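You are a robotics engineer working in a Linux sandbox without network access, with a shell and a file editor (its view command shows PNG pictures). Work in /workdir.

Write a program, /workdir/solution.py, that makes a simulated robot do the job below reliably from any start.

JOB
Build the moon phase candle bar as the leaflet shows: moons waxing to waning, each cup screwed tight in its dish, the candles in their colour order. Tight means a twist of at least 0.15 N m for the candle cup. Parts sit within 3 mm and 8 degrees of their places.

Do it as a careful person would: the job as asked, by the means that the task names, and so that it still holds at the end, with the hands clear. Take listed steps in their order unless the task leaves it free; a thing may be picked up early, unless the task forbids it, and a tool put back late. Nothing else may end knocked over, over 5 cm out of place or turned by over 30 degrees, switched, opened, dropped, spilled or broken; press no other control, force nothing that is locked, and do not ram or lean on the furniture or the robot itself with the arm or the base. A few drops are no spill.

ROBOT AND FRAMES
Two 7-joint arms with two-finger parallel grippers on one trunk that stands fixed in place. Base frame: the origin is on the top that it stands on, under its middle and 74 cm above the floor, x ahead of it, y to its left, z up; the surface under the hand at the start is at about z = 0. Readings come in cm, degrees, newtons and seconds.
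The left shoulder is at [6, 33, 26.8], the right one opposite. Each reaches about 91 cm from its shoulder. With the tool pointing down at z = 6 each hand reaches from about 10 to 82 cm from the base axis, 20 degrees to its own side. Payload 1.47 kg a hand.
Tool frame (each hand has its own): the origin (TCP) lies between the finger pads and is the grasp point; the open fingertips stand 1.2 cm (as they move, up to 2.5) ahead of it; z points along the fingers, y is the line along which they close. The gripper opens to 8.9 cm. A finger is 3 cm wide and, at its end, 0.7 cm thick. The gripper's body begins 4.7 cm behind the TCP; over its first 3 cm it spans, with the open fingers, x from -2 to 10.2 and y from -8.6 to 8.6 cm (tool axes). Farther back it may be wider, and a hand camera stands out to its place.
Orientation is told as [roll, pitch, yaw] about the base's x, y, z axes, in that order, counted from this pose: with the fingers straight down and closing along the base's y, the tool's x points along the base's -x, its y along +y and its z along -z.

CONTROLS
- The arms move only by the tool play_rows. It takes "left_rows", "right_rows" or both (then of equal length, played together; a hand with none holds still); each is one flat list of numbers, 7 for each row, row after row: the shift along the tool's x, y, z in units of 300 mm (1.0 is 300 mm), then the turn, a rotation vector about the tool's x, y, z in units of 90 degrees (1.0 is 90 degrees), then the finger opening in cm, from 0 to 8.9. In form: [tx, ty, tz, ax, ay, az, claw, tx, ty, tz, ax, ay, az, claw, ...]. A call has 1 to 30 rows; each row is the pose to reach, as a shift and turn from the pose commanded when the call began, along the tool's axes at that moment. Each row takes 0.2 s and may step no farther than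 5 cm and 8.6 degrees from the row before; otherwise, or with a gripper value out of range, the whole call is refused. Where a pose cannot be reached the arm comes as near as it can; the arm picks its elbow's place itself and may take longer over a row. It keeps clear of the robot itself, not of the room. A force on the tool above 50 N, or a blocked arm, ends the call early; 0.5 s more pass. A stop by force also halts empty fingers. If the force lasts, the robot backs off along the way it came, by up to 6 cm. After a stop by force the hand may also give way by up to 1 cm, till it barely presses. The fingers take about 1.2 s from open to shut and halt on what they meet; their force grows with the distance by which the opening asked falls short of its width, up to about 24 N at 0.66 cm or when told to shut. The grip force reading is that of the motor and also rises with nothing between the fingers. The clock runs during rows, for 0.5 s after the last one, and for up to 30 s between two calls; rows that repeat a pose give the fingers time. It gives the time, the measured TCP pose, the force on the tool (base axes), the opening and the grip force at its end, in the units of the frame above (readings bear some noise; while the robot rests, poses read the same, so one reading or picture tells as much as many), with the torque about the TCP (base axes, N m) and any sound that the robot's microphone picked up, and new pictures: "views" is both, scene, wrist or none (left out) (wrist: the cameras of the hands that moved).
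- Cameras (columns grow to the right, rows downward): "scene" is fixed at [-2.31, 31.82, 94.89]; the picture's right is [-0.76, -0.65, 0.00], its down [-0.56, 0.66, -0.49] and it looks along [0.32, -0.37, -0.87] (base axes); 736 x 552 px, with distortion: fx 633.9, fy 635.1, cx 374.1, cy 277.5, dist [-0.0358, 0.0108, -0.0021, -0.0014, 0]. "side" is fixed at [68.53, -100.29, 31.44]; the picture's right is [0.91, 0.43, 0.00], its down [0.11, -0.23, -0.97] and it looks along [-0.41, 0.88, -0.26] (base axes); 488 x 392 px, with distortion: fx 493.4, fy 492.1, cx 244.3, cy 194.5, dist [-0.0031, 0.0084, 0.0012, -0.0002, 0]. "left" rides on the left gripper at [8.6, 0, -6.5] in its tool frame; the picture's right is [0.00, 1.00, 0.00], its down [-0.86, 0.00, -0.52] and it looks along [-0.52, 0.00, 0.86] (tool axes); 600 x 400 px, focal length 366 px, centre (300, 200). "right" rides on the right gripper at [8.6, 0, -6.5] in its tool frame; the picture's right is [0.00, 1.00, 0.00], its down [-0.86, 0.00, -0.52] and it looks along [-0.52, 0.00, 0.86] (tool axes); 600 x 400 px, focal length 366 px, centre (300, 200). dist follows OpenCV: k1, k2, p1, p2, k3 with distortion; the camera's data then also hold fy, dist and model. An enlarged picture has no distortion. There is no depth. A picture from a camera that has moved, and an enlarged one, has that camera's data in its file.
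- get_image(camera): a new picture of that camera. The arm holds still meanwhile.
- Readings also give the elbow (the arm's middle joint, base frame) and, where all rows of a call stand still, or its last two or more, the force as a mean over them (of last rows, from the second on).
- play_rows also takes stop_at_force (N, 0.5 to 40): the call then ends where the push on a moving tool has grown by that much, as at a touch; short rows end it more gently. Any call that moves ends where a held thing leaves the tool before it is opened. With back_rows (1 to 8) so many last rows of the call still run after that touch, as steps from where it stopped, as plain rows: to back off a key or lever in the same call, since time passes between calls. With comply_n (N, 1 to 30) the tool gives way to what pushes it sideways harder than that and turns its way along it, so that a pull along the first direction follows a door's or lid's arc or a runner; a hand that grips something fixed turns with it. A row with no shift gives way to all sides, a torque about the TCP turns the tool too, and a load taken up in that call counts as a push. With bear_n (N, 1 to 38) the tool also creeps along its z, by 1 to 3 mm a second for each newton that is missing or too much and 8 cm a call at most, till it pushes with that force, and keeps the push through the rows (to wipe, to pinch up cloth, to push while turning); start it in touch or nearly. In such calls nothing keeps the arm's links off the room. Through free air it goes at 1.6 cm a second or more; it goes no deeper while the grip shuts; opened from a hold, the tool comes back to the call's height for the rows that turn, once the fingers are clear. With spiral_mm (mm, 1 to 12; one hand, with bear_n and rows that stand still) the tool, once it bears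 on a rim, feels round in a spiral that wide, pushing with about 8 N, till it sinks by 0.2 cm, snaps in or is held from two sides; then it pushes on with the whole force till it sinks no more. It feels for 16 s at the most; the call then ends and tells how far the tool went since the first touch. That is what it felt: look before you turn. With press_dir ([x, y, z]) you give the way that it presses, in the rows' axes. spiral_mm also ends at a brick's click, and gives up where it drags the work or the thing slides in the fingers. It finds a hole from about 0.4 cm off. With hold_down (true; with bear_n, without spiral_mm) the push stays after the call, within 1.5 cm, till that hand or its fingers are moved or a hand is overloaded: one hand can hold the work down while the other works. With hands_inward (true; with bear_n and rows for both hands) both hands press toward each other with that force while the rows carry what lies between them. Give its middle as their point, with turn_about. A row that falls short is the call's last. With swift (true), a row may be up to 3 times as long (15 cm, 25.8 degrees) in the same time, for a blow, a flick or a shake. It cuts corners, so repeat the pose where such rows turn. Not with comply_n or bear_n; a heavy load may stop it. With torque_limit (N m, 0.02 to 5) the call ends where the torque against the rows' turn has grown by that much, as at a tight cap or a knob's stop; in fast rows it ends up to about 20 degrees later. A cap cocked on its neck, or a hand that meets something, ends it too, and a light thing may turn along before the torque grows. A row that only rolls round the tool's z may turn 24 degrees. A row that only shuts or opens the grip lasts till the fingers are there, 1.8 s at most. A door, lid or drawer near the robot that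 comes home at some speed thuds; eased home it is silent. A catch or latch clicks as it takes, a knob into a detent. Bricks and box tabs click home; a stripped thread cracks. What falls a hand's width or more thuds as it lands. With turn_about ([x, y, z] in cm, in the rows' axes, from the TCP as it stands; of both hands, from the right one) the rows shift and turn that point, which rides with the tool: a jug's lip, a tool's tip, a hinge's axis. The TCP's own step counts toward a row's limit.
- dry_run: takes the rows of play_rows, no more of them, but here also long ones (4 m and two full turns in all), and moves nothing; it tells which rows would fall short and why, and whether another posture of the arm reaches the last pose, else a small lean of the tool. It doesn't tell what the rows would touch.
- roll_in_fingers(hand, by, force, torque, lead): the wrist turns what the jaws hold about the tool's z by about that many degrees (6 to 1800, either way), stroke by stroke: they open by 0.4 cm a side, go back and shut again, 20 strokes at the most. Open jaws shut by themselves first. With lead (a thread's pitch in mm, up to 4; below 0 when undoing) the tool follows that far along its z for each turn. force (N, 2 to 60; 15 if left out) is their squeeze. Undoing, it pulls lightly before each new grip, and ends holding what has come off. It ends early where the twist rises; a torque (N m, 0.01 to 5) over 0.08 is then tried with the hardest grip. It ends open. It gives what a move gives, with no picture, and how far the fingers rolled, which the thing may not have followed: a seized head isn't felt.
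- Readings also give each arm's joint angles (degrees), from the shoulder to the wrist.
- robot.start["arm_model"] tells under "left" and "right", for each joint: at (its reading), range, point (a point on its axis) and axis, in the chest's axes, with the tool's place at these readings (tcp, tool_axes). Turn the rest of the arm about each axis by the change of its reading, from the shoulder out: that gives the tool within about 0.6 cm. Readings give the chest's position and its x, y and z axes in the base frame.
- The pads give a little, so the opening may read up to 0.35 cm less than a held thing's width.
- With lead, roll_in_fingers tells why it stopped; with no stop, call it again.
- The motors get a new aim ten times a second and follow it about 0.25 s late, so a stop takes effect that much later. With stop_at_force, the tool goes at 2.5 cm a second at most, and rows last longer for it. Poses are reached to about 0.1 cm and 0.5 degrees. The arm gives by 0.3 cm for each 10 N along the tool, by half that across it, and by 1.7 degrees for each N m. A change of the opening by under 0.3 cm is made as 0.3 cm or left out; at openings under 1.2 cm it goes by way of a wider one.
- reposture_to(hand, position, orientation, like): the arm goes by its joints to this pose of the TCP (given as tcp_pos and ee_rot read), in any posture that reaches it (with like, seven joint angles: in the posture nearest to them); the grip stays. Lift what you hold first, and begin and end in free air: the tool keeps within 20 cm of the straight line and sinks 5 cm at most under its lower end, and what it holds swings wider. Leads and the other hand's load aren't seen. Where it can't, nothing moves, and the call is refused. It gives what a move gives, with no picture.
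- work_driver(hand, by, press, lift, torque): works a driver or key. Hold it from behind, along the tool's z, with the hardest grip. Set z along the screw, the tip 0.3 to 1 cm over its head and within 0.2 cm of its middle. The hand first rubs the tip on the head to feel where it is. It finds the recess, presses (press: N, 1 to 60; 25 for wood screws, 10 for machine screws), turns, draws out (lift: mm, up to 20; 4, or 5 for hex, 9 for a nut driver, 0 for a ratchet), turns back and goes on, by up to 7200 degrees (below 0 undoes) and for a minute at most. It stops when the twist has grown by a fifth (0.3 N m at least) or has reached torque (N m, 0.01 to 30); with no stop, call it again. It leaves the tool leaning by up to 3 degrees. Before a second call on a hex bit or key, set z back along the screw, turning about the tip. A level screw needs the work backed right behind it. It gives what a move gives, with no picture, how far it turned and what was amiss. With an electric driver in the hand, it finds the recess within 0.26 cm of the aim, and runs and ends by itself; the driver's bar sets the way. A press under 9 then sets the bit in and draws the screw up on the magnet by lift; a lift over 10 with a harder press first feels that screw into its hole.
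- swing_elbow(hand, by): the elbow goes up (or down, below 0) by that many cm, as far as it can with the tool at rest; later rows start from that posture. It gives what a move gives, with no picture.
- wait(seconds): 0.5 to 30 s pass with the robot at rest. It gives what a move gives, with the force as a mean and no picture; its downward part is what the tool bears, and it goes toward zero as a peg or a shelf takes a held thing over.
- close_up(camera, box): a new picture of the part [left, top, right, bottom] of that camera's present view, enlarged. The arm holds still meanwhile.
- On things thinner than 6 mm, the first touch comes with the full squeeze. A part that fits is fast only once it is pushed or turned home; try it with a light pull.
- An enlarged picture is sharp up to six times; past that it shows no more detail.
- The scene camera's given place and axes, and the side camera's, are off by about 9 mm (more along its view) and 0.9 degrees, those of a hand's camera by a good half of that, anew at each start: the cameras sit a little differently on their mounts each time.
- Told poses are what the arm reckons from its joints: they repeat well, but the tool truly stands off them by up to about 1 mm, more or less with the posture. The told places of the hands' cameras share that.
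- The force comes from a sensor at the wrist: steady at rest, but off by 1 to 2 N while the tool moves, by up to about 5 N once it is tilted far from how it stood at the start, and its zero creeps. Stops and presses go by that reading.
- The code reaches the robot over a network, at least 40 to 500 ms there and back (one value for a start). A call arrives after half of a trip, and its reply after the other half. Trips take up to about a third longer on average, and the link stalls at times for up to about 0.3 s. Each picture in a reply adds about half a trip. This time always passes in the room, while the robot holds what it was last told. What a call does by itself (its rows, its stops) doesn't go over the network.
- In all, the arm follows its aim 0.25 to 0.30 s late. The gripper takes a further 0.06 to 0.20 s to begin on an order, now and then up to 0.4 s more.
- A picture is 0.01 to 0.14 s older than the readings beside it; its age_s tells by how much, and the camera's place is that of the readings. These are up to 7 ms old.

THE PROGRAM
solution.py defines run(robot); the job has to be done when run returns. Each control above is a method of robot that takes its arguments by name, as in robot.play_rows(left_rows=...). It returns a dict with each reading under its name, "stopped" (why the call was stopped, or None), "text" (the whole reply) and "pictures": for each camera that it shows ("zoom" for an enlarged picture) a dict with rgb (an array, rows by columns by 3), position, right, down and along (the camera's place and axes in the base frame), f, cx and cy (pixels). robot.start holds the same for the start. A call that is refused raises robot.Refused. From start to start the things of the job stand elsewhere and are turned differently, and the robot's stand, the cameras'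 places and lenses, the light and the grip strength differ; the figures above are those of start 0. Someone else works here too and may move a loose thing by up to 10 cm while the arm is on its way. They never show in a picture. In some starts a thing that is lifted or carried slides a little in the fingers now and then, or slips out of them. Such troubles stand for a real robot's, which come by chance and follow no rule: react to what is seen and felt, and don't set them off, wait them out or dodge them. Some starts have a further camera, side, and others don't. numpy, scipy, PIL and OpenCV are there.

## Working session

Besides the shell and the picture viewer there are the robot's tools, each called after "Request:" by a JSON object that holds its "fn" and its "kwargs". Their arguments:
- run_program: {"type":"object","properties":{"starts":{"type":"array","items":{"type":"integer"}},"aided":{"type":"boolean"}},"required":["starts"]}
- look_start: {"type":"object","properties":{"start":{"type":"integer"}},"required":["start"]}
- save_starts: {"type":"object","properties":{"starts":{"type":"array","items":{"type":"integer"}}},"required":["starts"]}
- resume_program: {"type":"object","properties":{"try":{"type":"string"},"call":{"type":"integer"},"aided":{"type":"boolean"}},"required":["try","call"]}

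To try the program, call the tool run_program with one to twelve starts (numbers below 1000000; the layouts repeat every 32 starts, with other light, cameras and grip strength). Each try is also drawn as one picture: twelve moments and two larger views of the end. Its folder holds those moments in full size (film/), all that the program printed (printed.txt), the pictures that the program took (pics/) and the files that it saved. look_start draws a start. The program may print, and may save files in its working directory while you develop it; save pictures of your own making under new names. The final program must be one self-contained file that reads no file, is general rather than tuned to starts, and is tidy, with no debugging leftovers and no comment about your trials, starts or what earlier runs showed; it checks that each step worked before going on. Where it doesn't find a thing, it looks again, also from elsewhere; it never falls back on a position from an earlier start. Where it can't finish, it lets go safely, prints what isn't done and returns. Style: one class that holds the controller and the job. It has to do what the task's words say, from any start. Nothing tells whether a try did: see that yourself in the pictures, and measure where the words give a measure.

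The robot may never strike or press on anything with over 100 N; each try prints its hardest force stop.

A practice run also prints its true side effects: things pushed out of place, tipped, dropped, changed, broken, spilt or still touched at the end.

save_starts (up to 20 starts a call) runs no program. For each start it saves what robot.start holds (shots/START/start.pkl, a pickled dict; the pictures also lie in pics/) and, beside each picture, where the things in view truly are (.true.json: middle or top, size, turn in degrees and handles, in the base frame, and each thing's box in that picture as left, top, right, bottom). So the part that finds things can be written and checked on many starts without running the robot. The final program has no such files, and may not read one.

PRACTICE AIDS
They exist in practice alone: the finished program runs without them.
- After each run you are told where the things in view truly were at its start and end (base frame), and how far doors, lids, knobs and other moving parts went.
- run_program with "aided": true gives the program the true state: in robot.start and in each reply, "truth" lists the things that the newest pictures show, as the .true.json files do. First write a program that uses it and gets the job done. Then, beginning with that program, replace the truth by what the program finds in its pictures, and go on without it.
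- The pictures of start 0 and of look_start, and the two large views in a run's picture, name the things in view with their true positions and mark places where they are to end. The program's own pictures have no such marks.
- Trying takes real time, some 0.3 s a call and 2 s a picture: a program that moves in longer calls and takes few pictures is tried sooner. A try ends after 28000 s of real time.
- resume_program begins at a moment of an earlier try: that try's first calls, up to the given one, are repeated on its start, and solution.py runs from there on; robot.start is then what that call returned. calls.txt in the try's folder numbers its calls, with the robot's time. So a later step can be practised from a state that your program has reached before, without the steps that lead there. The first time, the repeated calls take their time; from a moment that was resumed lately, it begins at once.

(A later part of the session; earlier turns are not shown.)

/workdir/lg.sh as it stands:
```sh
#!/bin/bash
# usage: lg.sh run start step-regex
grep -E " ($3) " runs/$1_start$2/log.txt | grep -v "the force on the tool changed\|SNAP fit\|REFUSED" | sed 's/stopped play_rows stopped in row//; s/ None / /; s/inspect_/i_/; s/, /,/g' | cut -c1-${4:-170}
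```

Request:
{"fn": "run_program", "kwargs": {"starts": [42,43,44,45,46,47,48,49], "aided": true}}

```text
start 42: the program ran to its end; ended at 346 s after 223 calls; force stops 0; side effects: none; picture: runs/033_start42/film.png
truly, at the start (base frame, cm): candle bar middle [25.5, -25.8, 1.7], turned -90.0 degrees; crescent moon middle [37.9, -4.9, 4.1], turned -86.0 degrees; half moon middle [39.0, -59.0, 4.1], turned 95.0 degrees; gibbous moon middle [37.1, 6.2, 4.1], turned -86.0 degrees; full moon middle [37.5, 1.2, 4.1], turned -86.0 degrees; gibbous moon middle [38.5, -53.1, 4.1], turned -85.0 degrees; half moon middle [38.2, -9.4, 4.1], turned 94.0 degrees; crescent moon middle [37.8, -46.1, 4.1], turned -85.0 degrees; drip dish middle [40.0, 15.2, 0.6], turned 97.0 degrees; drip dish middle [46.0, -9.1, 0.6], turned 6.0 degrees; drip dish middle [23.0, -57.1, 0.6], turned 56.0 degrees; drip dish middle [8.8, -44.3, 0.6], turned 138.0 degrees; chime candle middle [41.7, -29.0, 5.6], turned -95.0 degrees; chime candle middle [42.2, -23.8, 5.6], turned -95.0 degrees; chime candle middle [41.3, -34.1, 5.6], turned -95.0 degrees; chime candle middle [42.7, -18.6, 5.6], turned -95.0 degrees
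truly, at the end (base frame, cm): candle bar middle [25.5, -25.8, 1.7], turned -90.0 degrees; crescent moon middle [37.9, -4.9, 4.1], turned -85.0 degrees; half moon middle [39.0, -59.0, 4.1], turned 95.0 degrees; gibbous moon middle [37.1, 6.2, 4.1], turned -84.0 degrees; full moon middle [37.5, 1.2, 4.1], turned -86.0 degrees; gibbous moon middle [38.5, -53.1, 4.1], turned -85.0 degrees; half moon middle [38.2, -9.4, 4.1], turned 96.0 degrees; crescent moon middle [37.8, -46.1, 4.1], turned -85.0 degrees; drip dish middle [40.0, 15.2, 0.6], turned 97.0 degrees; drip dish middle [46.0, -9.1, 0.6], turned 6.0 degrees; drip dish middle [23.0, -57.1, 0.6], turned 56.0 degrees; drip dish middle [8.8, -44.3, 0.6], turned 138.0 degrees; chime candle middle [41.8, -29.0, 5.6], turned -67.0 degrees; chime candle middle [42.2, -23.8, 5.6], turned -106.0 degrees; chime candle middle [41.3, -34.1, 5.6], turned -95.0 degrees; chime candle middle [42.7, -18.6, 5.6], turned -95.0 degrees
done 0 calls 223 t 346.1 real 727 cpu 38 MB 288

start 43: the program ran to its end; ended at 428 s after 254 calls; force stops 0; side effects: none; picture: runs/033_start43/film.png
truly, at the start (base frame, cm): candle bar middle [18.5, -0.2, 1.7], turned -71.0 degrees; crescent moon middle [38.4, 17.9, 4.1], turned -94.0 degrees; half moon middle [38.4, -38.1, 4.1], turned 94.0 degrees; gibbous moon middle [39.2, 29.1, 4.1], turned -94.0 degrees; full moon middle [38.8, 24.0, 4.1], turned -94.0 degrees; gibbous moon middle [38.0, -32.2, 4.1], turned -86.0 degrees; half moon middle [38.0, 13.4, 4.1], turned 86.0 degrees; crescent moon middle [37.5, -25.2, 4.1], turned -86.0 degrees; drip dish middle [20.4, 39.1, 0.6], turned 15.0 degrees; drip dish middle [51.0, 28.1, 0.6], turned -135.0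 degrees; drip dish middle [22.6, -32.5, 0.6], turned -33.0 degrees; drip dish middle [22.1, -47.8, 0.6], turned -94.0 degrees; chime candle middle [36.2, -7.7, 5.6], turned -100.0 degrees; chime candle middle [37.1, -2.6, 5.6], turned -100.0 degrees; chime candle middle [35.3, -12.8, 5.6], turned -100.0 degrees; chime candle middle [38.0, 2.6, 5.6], turned -100.0 degrees
truly, at the end (base frame, cm): candle bar middle [18.5, -0.2, 1.7], turned -71.0 degrees; crescent moon middle [38.4, 18.0, 4.1], turned -94.0 degrees; half moon middle [38.6, -37.1, 2.5], turned -168.0 degrees; gibbous moon middle [39.2, 29.1, 4.1], turned -94.0 degrees; full moon middle [38.8, 24.0, 4.1], turned -94.0 degrees; gibbous moon middle [37.9, -32.1, 4.1], turned -87.0 degrees; half moon middle [38.0, 13.4, 4.1], turned 87.0 degrees; crescent moon middle [37.5, -27.3, 3.7], turned -84.0 degrees; drip dish middle [20.4, 39.1, 0.6], turned 15.0 degrees; drip dish middle [51.0, 28.1, 0.6], turned -135.0 degrees; drip dish middle [22.6, -32.5, 0.6], turned -33.0 degrees; drip dish middle [22.1, -47.8, 0.6], turned -94.0 degrees; chime candle middle [36.2, -7.7, 5.6], turned -100.0 degrees; chime candle middle [37.0, -2.5, 5.6], turned -93.0 degrees; chime candle middle [35.3, -12.8, 5.6], turned -91.0 degrees; chime candle middle [37.9, 2.6, 5.6], turned -100.0 degrees
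done 0 calls 254 t 427.1 real 827 cpu 48 MB 269

start 44: the program ran to its end; ended at 406 s after 238 calls; force stops 0; side effects: none; picture: runs/033_start44/film.png
truly, at the start (base frame, cm): candle bar middle [25.8, -26.6, 1.7], turned -89.0 degrees; crescent moon middle [39.5, 0.6, 4.1], turned -88.0 degrees; half moon middle [37.1, -57.1, 4.1], turned 87.0 degrees; gibbous moon middle [39.1, 11.8, 4.1], turned -88.0 degrees; full moon middle [39.3, 6.8, 4.1], turned -88.0 degrees; gibbous moon middle [37.4, -51.2, 4.1], turned -93.0 degrees; half moon middle [39.7, -3.9, 4.1], turned 92.0 degrees; crescent moon middle [37.8, -44.2, 4.1], turned -93.0 degrees; drip dish middle [24.7, 12.3, 0.6], turned 48.0 degrees; drip dish middle [9.5, -2.7, 0.6], turned -15.0 degrees; drip dish middle [12.5, -43.5, 0.6], turned -79.0 degrees; drip dish middle [26.4, -61.0, 0.6], turned -83.0 degrees; chime candle middle [40.2, -29.6, 5.6], turned -90.0 degrees; chime candle middle [40.2, -24.4, 5.6], turned -90.0 degrees; chime candle middle [40.2, -34.8, 5.6], turned -90.0 degrees; chime candle middle [40.2, -19.2, 5.6], turned -90.0 degrees
truly, at the end (base frame, cm): candle bar middle [25.8, -26.6, 1.7], turned -89.0 degrees; crescent moon middle [39.5, 0.6, 4.1], turned -88.0 degrees; half moon middle [37.6, -54.5, 3.7], turned 170.0 degrees; gibbous moon middle [39.1, 11.8, 4.1], turned -88.0 degrees; full moon middle [39.3, 6.8, 4.1], turned -88.0 degrees; gibbous moon middle [37.4, -51.2, 4.1], turned -90.0 degrees; half moon middle [39.7, -3.9, 4.1], turned 92.0 degrees; crescent moon middle [36.2, -45.5, 2.5], turned -27.0 degrees; drip dish middle [24.7, 12.3, 0.6], turned 48.0 degrees; drip dish middle [9.5, -2.7, 0.6], turned -15.0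 degrees; drip dish middle [12.5, -43.5, 0.6], turned -79.0 degrees; drip dish middle [26.4, -61.0, 0.6], turned -83.0 degrees; chime candle middle [40.2, -29.6, 5.6], turned -88.0 degrees; chime candle middle [40.2, -24.4, 5.6], turned -90.0 degrees; chime candle middle [40.2, -34.8, 5.6], turned -90.0 degrees; chime candle middle [40.3, -19.2, 5.6], turned -88.0 degrees
done 0 calls 238 t 405.4 real 805 cpu 47 MB 264

start 45: the program ran to its end; ended at 383 s after 239 calls; force stops 0; side effects: none; picture: runs/033_start45/film.png
truly, at the start (base frame, cm): candle bar middle [23.3, -30.9, 1.7], turned -89.0 degrees; crescent moon middle [35.0, -9.3, 4.1], turned -92.0 degrees; half moon middle [34.0, -61.6, 4.1], turned 90.0 degrees; gibbous moon middle [35.4, 1.9, 4.1], turned -92.0 degrees; full moon middle [35.2, -3.1, 4.1], turned -92.0 degrees; gibbous moon middle [33.9, -55.7, 4.1], turned -90.0 degrees; half moon middle [34.9, -13.8, 4.1], turned 88.0 degrees; crescent moon middle [33.9, -48.7, 4.1], turned -90.0 degrees; drip dish middle [49.5, -7.0, 0.6], turned -159.0 degrees; drip dish middle [0.2, -19.6, 0.6], turned -144.0 degrees; drip dish middle [8.3, -70.5, 0.6], turned 134.0 degrees; drip dish middle [42.4, -61.4, 0.6], turned 110.0 degrees; chime candle middle [36.7, -32.2, 5.6], turned -96.0 degrees; chime candle middle [37.2, -27.1, 5.6], turned -96.0 degrees; chime candle middle [36.2, -37.4, 5.6], turned -96.0 degrees; chime candle middle [37.7, -21.9, 5.6], turned -96.0 degrees
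truly, at the end (base frame, cm): candle bar middle [23.3, -30.9, 1.7], turned -89.0 degrees; crescent moon middle [35.0, -9.2, 4.1], turned -92.0 degrees; half moon middle [34.0, -61.5, 4.1], turned 91.0 degrees; gibbous moon middle [35.4, 1.9, 4.1], turned -92.0 degrees; full moon middle [35.2, -3.1, 4.1], turned -92.0 degrees; gibbous moon middle [33.9, -55.7, 4.1], turned -90.0 degrees; half moon middle [34.8, -13.8, 4.1], turned 89.0 degrees; crescent moon middle [33.8, -48.7, 4.1], turned -90.0 degrees; drip dish middle [49.5, -7.0, 0.6], turned -159.0 degrees; drip dish middle [0.2, -19.6, 0.6], turned -144.0 degrees; drip dish middle [8.3, -70.5, 0.6], turned 134.0 degrees; drip dish middle [42.4, -61.4, 0.6], turned 110.0 degrees; chime candle middle [36.7, -32.2, 5.6], turned -96.0 degrees; chime candle middle [37.2, -27.1, 5.6], turned -100.0 degrees; chime candle middle [36.2, -37.4, 5.6], turned -96.0 degrees; chime candle middle [37.8, -21.9, 5.6], turned -68.0 degrees
done 0 calls 239 t 382.6 real 806 cpu 43 MB 297

start 46: the program ran to its end; ended at 123 s after 78 calls; force stops 0; side effects: none; picture: runs/033_start46/film.png
truly, at the start (base frame, cm): candle bar middle [24.6, -9.8, 1.7], turned -89.0 degrees; crescent moon middle [38.5, 11.6, 4.1], turned -90.0 degrees; half moon middle [41.7, -41.4, 4.1], turned 76.0 degrees; gibbous moon middle [38.5, 22.8, 4.1], turned -90.0 degrees; full moon middle [38.5, 17.8, 4.1], turned -90.0 degrees; gibbous moon middle [43.2, -35.7, 4.1], turned -104.0 degrees; half moon middle [38.5, 7.1, 4.1], turned 90.0 degrees; crescent moon middle [44.9, -28.9, 4.1], turned -104.0 degrees; drip dish middle [54.7, 11.6, 0.6], turned 3.0 degrees; drip dish middle [26.3, 28.1, 0.6], turned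 -84.0 degrees; drip dish middle [7.7, -9.4, 0.6], turned -59.0 degrees; drip dish middle [8.7, -23.2, 0.6], turned 138.0 degrees; chime candle middle [36.1, -11.3, 5.6], turned -94.0 degrees; chime candle middle [36.4, -6.1, 5.6], turned -94.0 degrees; chime candle middle [35.7, -16.4, 5.6], turned -94.0 degrees; chime candle middle [36.8, -0.9, 5.6], turned -94.0 degrees
truly, at the end (base frame, cm): candle bar middle [24.6, -9.8, 1.7], turned -89.0 degrees; crescent moon middle [38.5, 11.6, 4.1], turned -90.0 degrees; half moon middle [41.7, -41.4, 4.1], turned 76.0 degrees; gibbous moon middle [38.5, 22.8, 4.1], turned -90.0 degrees; full moon middle [38.5, 17.8, 4.1], turned -90.0 degrees; gibbous moon middle [43.2, -35.7, 4.1], turned -104.0 degrees; half moon middle [38.5, 7.1, 4.1], turned 90.0 degrees; crescent moon middle [44.9, -28.9, 4.1], turned -104.0 degrees; drip dish middle [54.7, 11.6, 0.6], turned 3.0 degrees; drip dish middle [26.3, 28.1, 0.6], turned -84.0 degrees; drip dish middle [7.7, -9.4, 0.6], turned -59.0 degrees; drip dish middle [8.7, -23.2, 0.6], turned 138.0 degrees; chime candle middle [36.1, -11.3, 5.6], turned -94.0 degrees; chime candle middle [36.4, -6.1, 5.6], turned -94.0 degrees; chime candle middle [35.7, -16.4, 5.6], turned -94.0 degrees; chime candle middle [36.8, -0.9, 5.6], turned -94.0 degrees
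ED', arm.name, why, self.joints(arm).round().astype(int), '->', joints.round().astype(int)); self.snapshot(); return super().blocked(arm, joints, why)
                                                                                                                ~~~~~~~~~~~~~^^
  File "solution.py", line 1457, in snapshot
    self.states[self.n] = zlib.compress(pickle.dumps(d))
                                        ~~~~~~~~~~~~^^^
AttributeError: Can't get local object 'job.<locals>.<lambda>'

done 0 calls 78 t 123.0 real 253 cpu 21 MB 261

start 47: the program ran to its end; ended at 373 s after 217 calls; force stops 0; side effects: none; picture: runs/033_start47/film.png
truly, at the start (base frame, cm): candle bar middle [27.3, 8.0, 1.7], turned -88.0 degrees; crescent moon middle [38.5, 26.6, 4.1], turned -90.0 degrees; half moon middle [38.5, -26.4, 4.1], turned 90.0 degrees; gibbous moon middle [38.5, 37.8, 4.1], turned -90.0 degrees; full moon middle [38.5, 32.8, 4.1], turned -90.0 degrees; gibbous moon middle [38.5, -20.6, 4.1], turned -90.0 degrees; half moon middle [38.5, 22.2, 4.1], turned 90.0 degrees; crescent moon middle [38.5, -13.6, 4.1], turned -90.0 degrees; drip dish middle [11.4, 14.4, 0.6], turned -36.0 degrees; drip dish middle [52.4, 38.0, 0.6], turned -107.0 degrees; drip dish middle [13.1, 0.3, 0.6], turned -73.0 degrees; drip dish middle [47.9, -31.2, 0.6], turned -75.0 degrees; chime candle middle [40.6, 2.4, 5.6], turned -78.0 degrees; chime candle middle [39.5, 7.5, 5.6], turned -78.0 degrees; chime candle middle [41.7, -2.7, 5.6], turned -78.0 degrees; chime candle middle [38.4, 12.6, 5.6], turned -78.0 degrees
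truly, at the end (base frame, cm): candle bar middle [27.3, 8.0, 1.7], turned -88.0 degrees; crescent moon middle [38.5, 26.6, 4.1], turned -90.0 degrees; half moon middle [38.4, -26.5, 4.1], turned 91.0 degrees; gibbous moon middle [38.5, 37.8, 4.1], turned -90.0 degrees; full moon middle [38.5, 32.8, 4.1], turned -90.0 degrees; gibbous moon middle [38.4, -20.5, 4.1], turned -89.0 degrees; half moon middle [38.5, 22.2, 4.1], turned 92.0 degrees; crescent moon middle [38.5, -13.6, 4.1], turned -90.0 degrees; drip dish middle [11.4, 14.4, 0.6], turned -36.0 degrees; drip dish middle [52.4, 38.0, 0.6], turned -107.0 degrees; drip dish middle [13.1, 0.3, 0.6], turned -73.0 degrees; drip dish middle [47.9, -31.2, 0.6], turned -75.0 degrees; chime candle middle [40.6, 2.4, 5.6], turned -78.0 degrees; chime candle middle [39.5, 7.5, 5.6], turned -76.0 degrees; chime candle middle [41.7, -2.6, 5.6], turned -81.0 degrees; chime candle middle [38.4, 12.6, 5.6], turned -78.0 degrees
done 0 calls 217 t 372.2 real 725 cpu 38 MB 268

start 48: the program ran to its end; ended at 401 s after 208 calls; force stops 0; side effects: none; picture: runs/033_start48/film.png
truly, at the start (base frame, cm): candle bar middle [23.7, 13.4, 1.7], turned -91.0 degrees; crescent moon middle [40.5, 39.2, 4.1], turned -108.0 degrees; half moon middle [40.3, -13.9, 4.1], turned 88.0 degrees; gibbous moon middle [43.9, 49.9, 4.1], turned -108.0 degrees; full moon middle [42.4, 45.1, 4.1], turned -108.0 degrees; gibbous moon middle [40.4, -8.0, 4.1], turned -92.0 degrees; half moon middle [39.2, 34.9, 4.1], turned 72.0 degrees; crescent moon middle [40.7, -1.0, 4.1], turned -92.0 degrees; drip dish middle [39.9, 58.9, 0.6], turned 7.0 degrees; drip dish middle [2.4, 42.6, 0.6], turned 108.0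 degrees; drip dish middle [21.9, -15.3, 0.6], turned 145.0 degrees; drip dish middle [4.4, -10.3, 0.6], turned 7.0 degrees; chime candle middle [38.2, 13.8, 5.6], turned -82.0 degrees; chime candle middle [37.4, 18.9, 5.6], turned -82.0 degrees; chime candle middle [38.9, 8.7, 5.6], turned -82.0 degrees; chime candle middle [36.7, 24.1, 5.6], turned -82.0 degrees
truly, at the end (base frame, cm): candle bar middle [23.7, 13.4, 1.7], turned -91.0 degrees; crescent moon middle [40.5, 39.3, 4.1], turned -108.0 degrees; half moon middle [40.1, -13.9, 4.1], turned 88.0 degrees; gibbous moon middle [43.9, 49.9, 4.1], turned -108.0 degrees; full moon middle [42.4, 45.0, 4.1], turned -108.0 degrees; gibbous moon middle [40.4, -8.0, 4.1], turned -92.0 degrees; half moon middle [39.2, 34.9, 4.1], turned 72.0 degrees; crescent moon middle [40.6, -1.0, 4.1], turned -92.0 degrees; drip dish middle [39.9, 58.9, 0.6], turned 7.0 degrees; drip dish middle [2.4, 42.6, 0.6], turned 108.0 degrees; drip dish middle [21.9, -15.3, 0.6], turned 145.0 degrees; drip dish middle [4.4, -10.3, 0.6], turned 7.0 degrees; chime candle middle [38.1, 13.8, 5.6], turned -82.0 degrees; chime candle middle [37.3, 19.0, 5.6], turned -72.0 degrees; chime candle middle [38.9, 8.6, 5.6], turned -91.0 degrees; chime candle middle [36.6, 24.1, 5.6], turned -82.0 degrees
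done 0 calls 208 t 399.7 real 715 cpu 35 MB 267

start 49: the program ran to its end; ended at 299 s after 199 calls; force stops 0; side effects: none; picture: runs/033_start49/film.png
truly, at the start (base frame, cm): candle bar middle [27.1, -7.6, 1.7], turned -89.0 degrees; crescent moon middle [38.5, 1.6, 4.1], turned -90.0 degrees; half moon middle [36.9, -51.8, 4.1], turned 92.0 degrees; gibbous moon middle [38.5, 12.8, 4.1], turned -90.0 degrees; full moon middle [38.5, 7.8, 4.1], turned -90.0 degrees; gibbous moon middle [36.7, -46.0, 4.1], turned -88.0 degrees; half moon middle [38.5, -2.9, 4.1], turned 90.0 degrees; crescent moon middle [36.4, -39.0, 4.1], turned -88.0 degrees; drip dish middle [25.8, 26.9, 0.6], turned 124.0 degrees; drip dish middle [52.6, 3.8, 0.6], turned 99.0 degrees; drip dish middle [13.0, -21.8, 0.6], turned -117.0 degrees; drip dish middle [32.5, -62.9, 0.6], turned -37.0 degrees; chime candle middle [39.6, -24.4, 5.6], turned -92.0 degrees; chime candle middle [39.8, -19.2, 5.6], turned -92.0 degrees; chime candle middle [39.5, -29.6, 5.6], turned -92.0 degrees; chime candle middle [40.0, -14.0, 5.6], turned -92.0 degrees
truly, at the end (base frame, cm): candle bar middle [27.1, -7.6, 1.7], turned -89.0 degrees; crescent moon middle [38.5, 1.6, 4.1], turned -90.0 degrees; half moon middle [36.9, -51.8, 4.1], turned 92.0 degrees; gibbous moon middle [38.5, 12.9, 4.1], turned -90.0 degrees; full moon middle [38.5, 7.8, 4.1], turned -90.0 degrees; gibbous moon middle [36.7, -46.0, 4.1], turned -88.0 degrees; half moon middle [38.5, -2.9, 4.1], turned 90.0 degrees; crescent moon middle [36.4, -39.0, 4.1], turned -88.0 degrees; drip dish middle [25.8, 26.9, 0.6], turned 124.0 degrees; drip dish middle [52.6, 3.8, 0.6], turned 99.0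 degrees; drip dish middle [13.0, -21.8, 0.6], turned -117.0 degrees; drip dish middle [32.5, -62.9, 0.6], turned -37.0 degrees; chime candle middle [39.6, -24.4, 5.6], turned -92.0 degrees; chime candle middle [39.8, -19.2, 5.6], turned -92.0 degrees; chime candle middle [39.4, -29.6, 5.6], turned -78.0 degrees; chime candle middle [39.9, -13.9, 5.6], turned -83.0 degrees
done 0 calls 199 t 299.1 real 599 cpu 38 MB 273
```

```bash
cd /workdir; ls; for s in 42 43 44; do echo "=== $s"; ./lg.sh 033 $s rolled 220 | head -60; done
```

```text
build.sh
cal0.py
dev
exp2lib.py
explib.py
lg.sh
model0.py
mont.py
off.py
pics
res.py
runs
shots
slips.py
solution.py
src
start0
tmp
truth.py
vis.py
vm.py
=== 42
63 t84 rolled vias 1
66 t105 rolled sight i_cup cup [13.4,-13.75,1.2] ax [0.79,0.62,0.0] d [0.04,0.03] score 0.9
66 t105 rolled vias 1
69 t112 rolled sight i_cup cup [13.37,-13.74,1.2] ax [0.8,0.6,0.0] d [-0.03,0.01] score 0.87
69 t112 rolled rolled grasp pen 8 roll -14.66
69 t112 rolled stage to [22.0,10.0,1.2] ax [0.87,0.5,0.0]
69 t112 rolled take left cup cost 0.79 tilt 21.07 q [69,1,6,144,50,25,-128]
73 t123 rolled sight take cup [13.36,-13.7,1.2] ax [-0.81,-0.59,-0.0] d [-0.01,0.04] score 0.84
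77 t133 rolled held w 2.35
83 t145 rolled lower 0.08 F [-0.4,-0.5,-0.2]
87 t152 rolled sight i_cup cup [22.12,9.9,1.2] ax [0.93,0.36,0.0] d [0.12,-0.1] score 0.82
89 t154 rolled sight i_cup cup [21.95,9.87,1.2] ax [0.91,0.41,0.0] d [-0.16,-0.03] score 0.83
91 t156 rolled sight i_cup cup [45.95,1.58,1.2] ax [-0.97,0.25,0.0] d [-0.07,-0.02] score 0.87
93 t161 rolled sight i_cup cup [45.94,1.61,1.2] ax [-0.97,0.26,0.0] d [-0.01,0.03] score 0.86
93 t161 rolled rolled grasp pen 4 roll 15.0
93 t161 rolled stage to [60.0,20.0,1.2] ax [0.5,0.87,0.0]
93 t161 rolled take left cup cost 0.98 tilt 0.0 q [48,23,-3,108,-14,57,-141]
97 t166 rolled sight take cup [46.08,1.6,1.2] ax [-0.97,0.25,0.0] d [0.14,-0.02] score 0.89
101 t176 rolled held w 2.35
102 t176 rolled vias 2
108 t190 rolled lower -0.1 F [0.6,-0.4,0.3]
112 t196 rolled sight i_cup cup [59.94,20.1,1.2] ax [0.51,0.86,0.0] d [-0.06,0.1] score 0.87
114 t198 rolled sight i_cup cup [59.95,19.9,1.2] ax [0.48,0.88,0.0] d [0.0,-0.2] score 0.86
=== 43
73 t127 rolled sight i_cup cup [15.9,-39.82,1.2] ax [-0.02,1.0,0.0] d [-0.2,-0.0] score 0.91
75 t129 rolled sight i_cup cup [15.99,-39.8,1.2] ax [0.01,1.0,0.0] d [0.09,0.03] score 0.9
75 t129 rolled rolled grasp pen 4 roll -15.0
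75 t129 rolled stage to [50.0,-44.0,1.2] ax [1.0,0.0,0.0]
75 t129 rolled take right cup cost 1.27 tilt 24.09 q [-51,-26,3,164,8,70,-139]
79 t140 rolled sight take cup [15.92,-39.78,1.2] ax [-0.04,1.0,0.0] d [-0.06,0.02] score 0.89
83 t150 rolled held w 2.4
89 t162 rolled lower 0.03 F [-0.9,-0.2,0.7]
93 t168 rolled sight i_cup cup [50.08,-43.64,1.2] ax [-0.86,0.51,0.0] d [0.08,0.36] score 0.88
95 t171 rolled sight i_cup cup [50.03,-43.7,1.2] ax [-0.86,0.52,0.0] d [-0.04,-0.06] score 0.88
95 t171 rolled vias 2
99 t177 rolled sight i_cup cup [18.49,27.6,1.2] ax [-0.51,0.86,0.0] d [-0.14,-0.04] score 0.84
99 t177 rolled vias 1
102 t181 rolled sight i_cup cup [18.52,27.6,1.2] ax [-0.51,0.86,0.0] d [0.03,0.0] score 0.85
102 t181 rolled rolled grasp pen 8 roll -14.66
102 t181 rolled stage to [28.0,32.0,1.2] ax [-0.5,-0.87,0.0]
102 t181 rolled take right cup cost 0.32 tilt 52.24 q [54,27,8,122,95,42,-123]
106 t193 rolled sight take cup [18.68,27.51,1.2] ax [0.53,-0.85,-0.0] d [0.16,-0.09] score 0.85
110 t203 rolled held w 2.35
111 t203 rolled vias 2
118 t217 rolled lower 0.06 F [0.2,-0.2,0.6]
120 t221 rolled vias 1
127 t235 rolled sight i_cup cup [28.06,32.25,1.2] ax [0.18,0.98,0.0] d [0.06,0.25] score 0.85
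129 t237 rolled sight i_cup cup [28.04,32.11,1.2] ax [0.16,0.99,0.0] d [-0.02,-0.14] score 0.86
=== 44
65 t121 rolled sight i_cup cup [24.56,-1.8,1.2] ax [-0.7,0.71,0.0] d [0.07,0.06] score 0.91
67 t124 rolled sight i_cup cup [24.53,-1.79,1.2] ax [-0.71,0.7,0.0] d [-0.03,0.0] score 0.89
67 t124 rolled rolled grasp pen 4 roll 15.0
67 t124 rolled stage to [60.0,12.0,1.2] ax [0.5,0.87,0.0]
67 t124 rolled take left cup cost 1.09 tilt 24.09 q [72,-14,-1,165,74,1,-44]
72 t132 rolled sight take cup [24.47,-1.95,1.2] ax [-0.73,0.69,0.0] d [-0.07,-0.15] score 0.83
76 t143 rolled held w 2.37
77 t143 rolled vias 1
82 t154 rolled lower 0.05 F [0.7,-0.5,0.6]
86 t161 rolled sight i_cup cup [60.01,12.1,1.2] ax [-0.84,0.55,0.0] d [0.01,0.1] score 0.87
88 t164 rolled sight i_cup cup [60.01,12.11,1.2] ax [-0.84,0.54,0.0] d [0.0,0.01] score 0.87
88 t164 rolled vias 1
93 t175 rolled sight i_cup cup [47.26,-64.26,1.2] ax [1.0,-0.06,0.0] d [-0.12,-0.13] score 0.89
95 t178 rolled sight i_cup cup [47.1,-64.13,1.2] ax [1.0,-0.05,0.0] d [-0.16,0.13] score 0.87
95 t178 rolled rolled grasp pen 8 roll 14.66
95 t178 rolled stage to [60.0,-60.0,1.2] ax [-1.0,0.0,0.0]
95 t178 rolled take right cup cost 0.72 tilt 21.07 q [-34,46,-1,71,-5,89,134]
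99 t187 rolled sight take cup [47.28,-64.09,1.2] ax [0.99,-0.12,0.0] d [0.18,0.05] score 0.9
103 t198 rolled held w 2.37
108 t210 rolled lower 0.01 F [0.8,-0.2,0.8]
112 t217 rolled sight i_cup cup [60.02,-59.82,1.2] ax [1.0,0.08,0.0] d [0.02,0.18] score 0.88
114 t220 rolled sight i_cup cup [59.94,-59.93,1.2] ax [0.98,0.18,0.0] d [-0.08,-0.11] score 0.86
```

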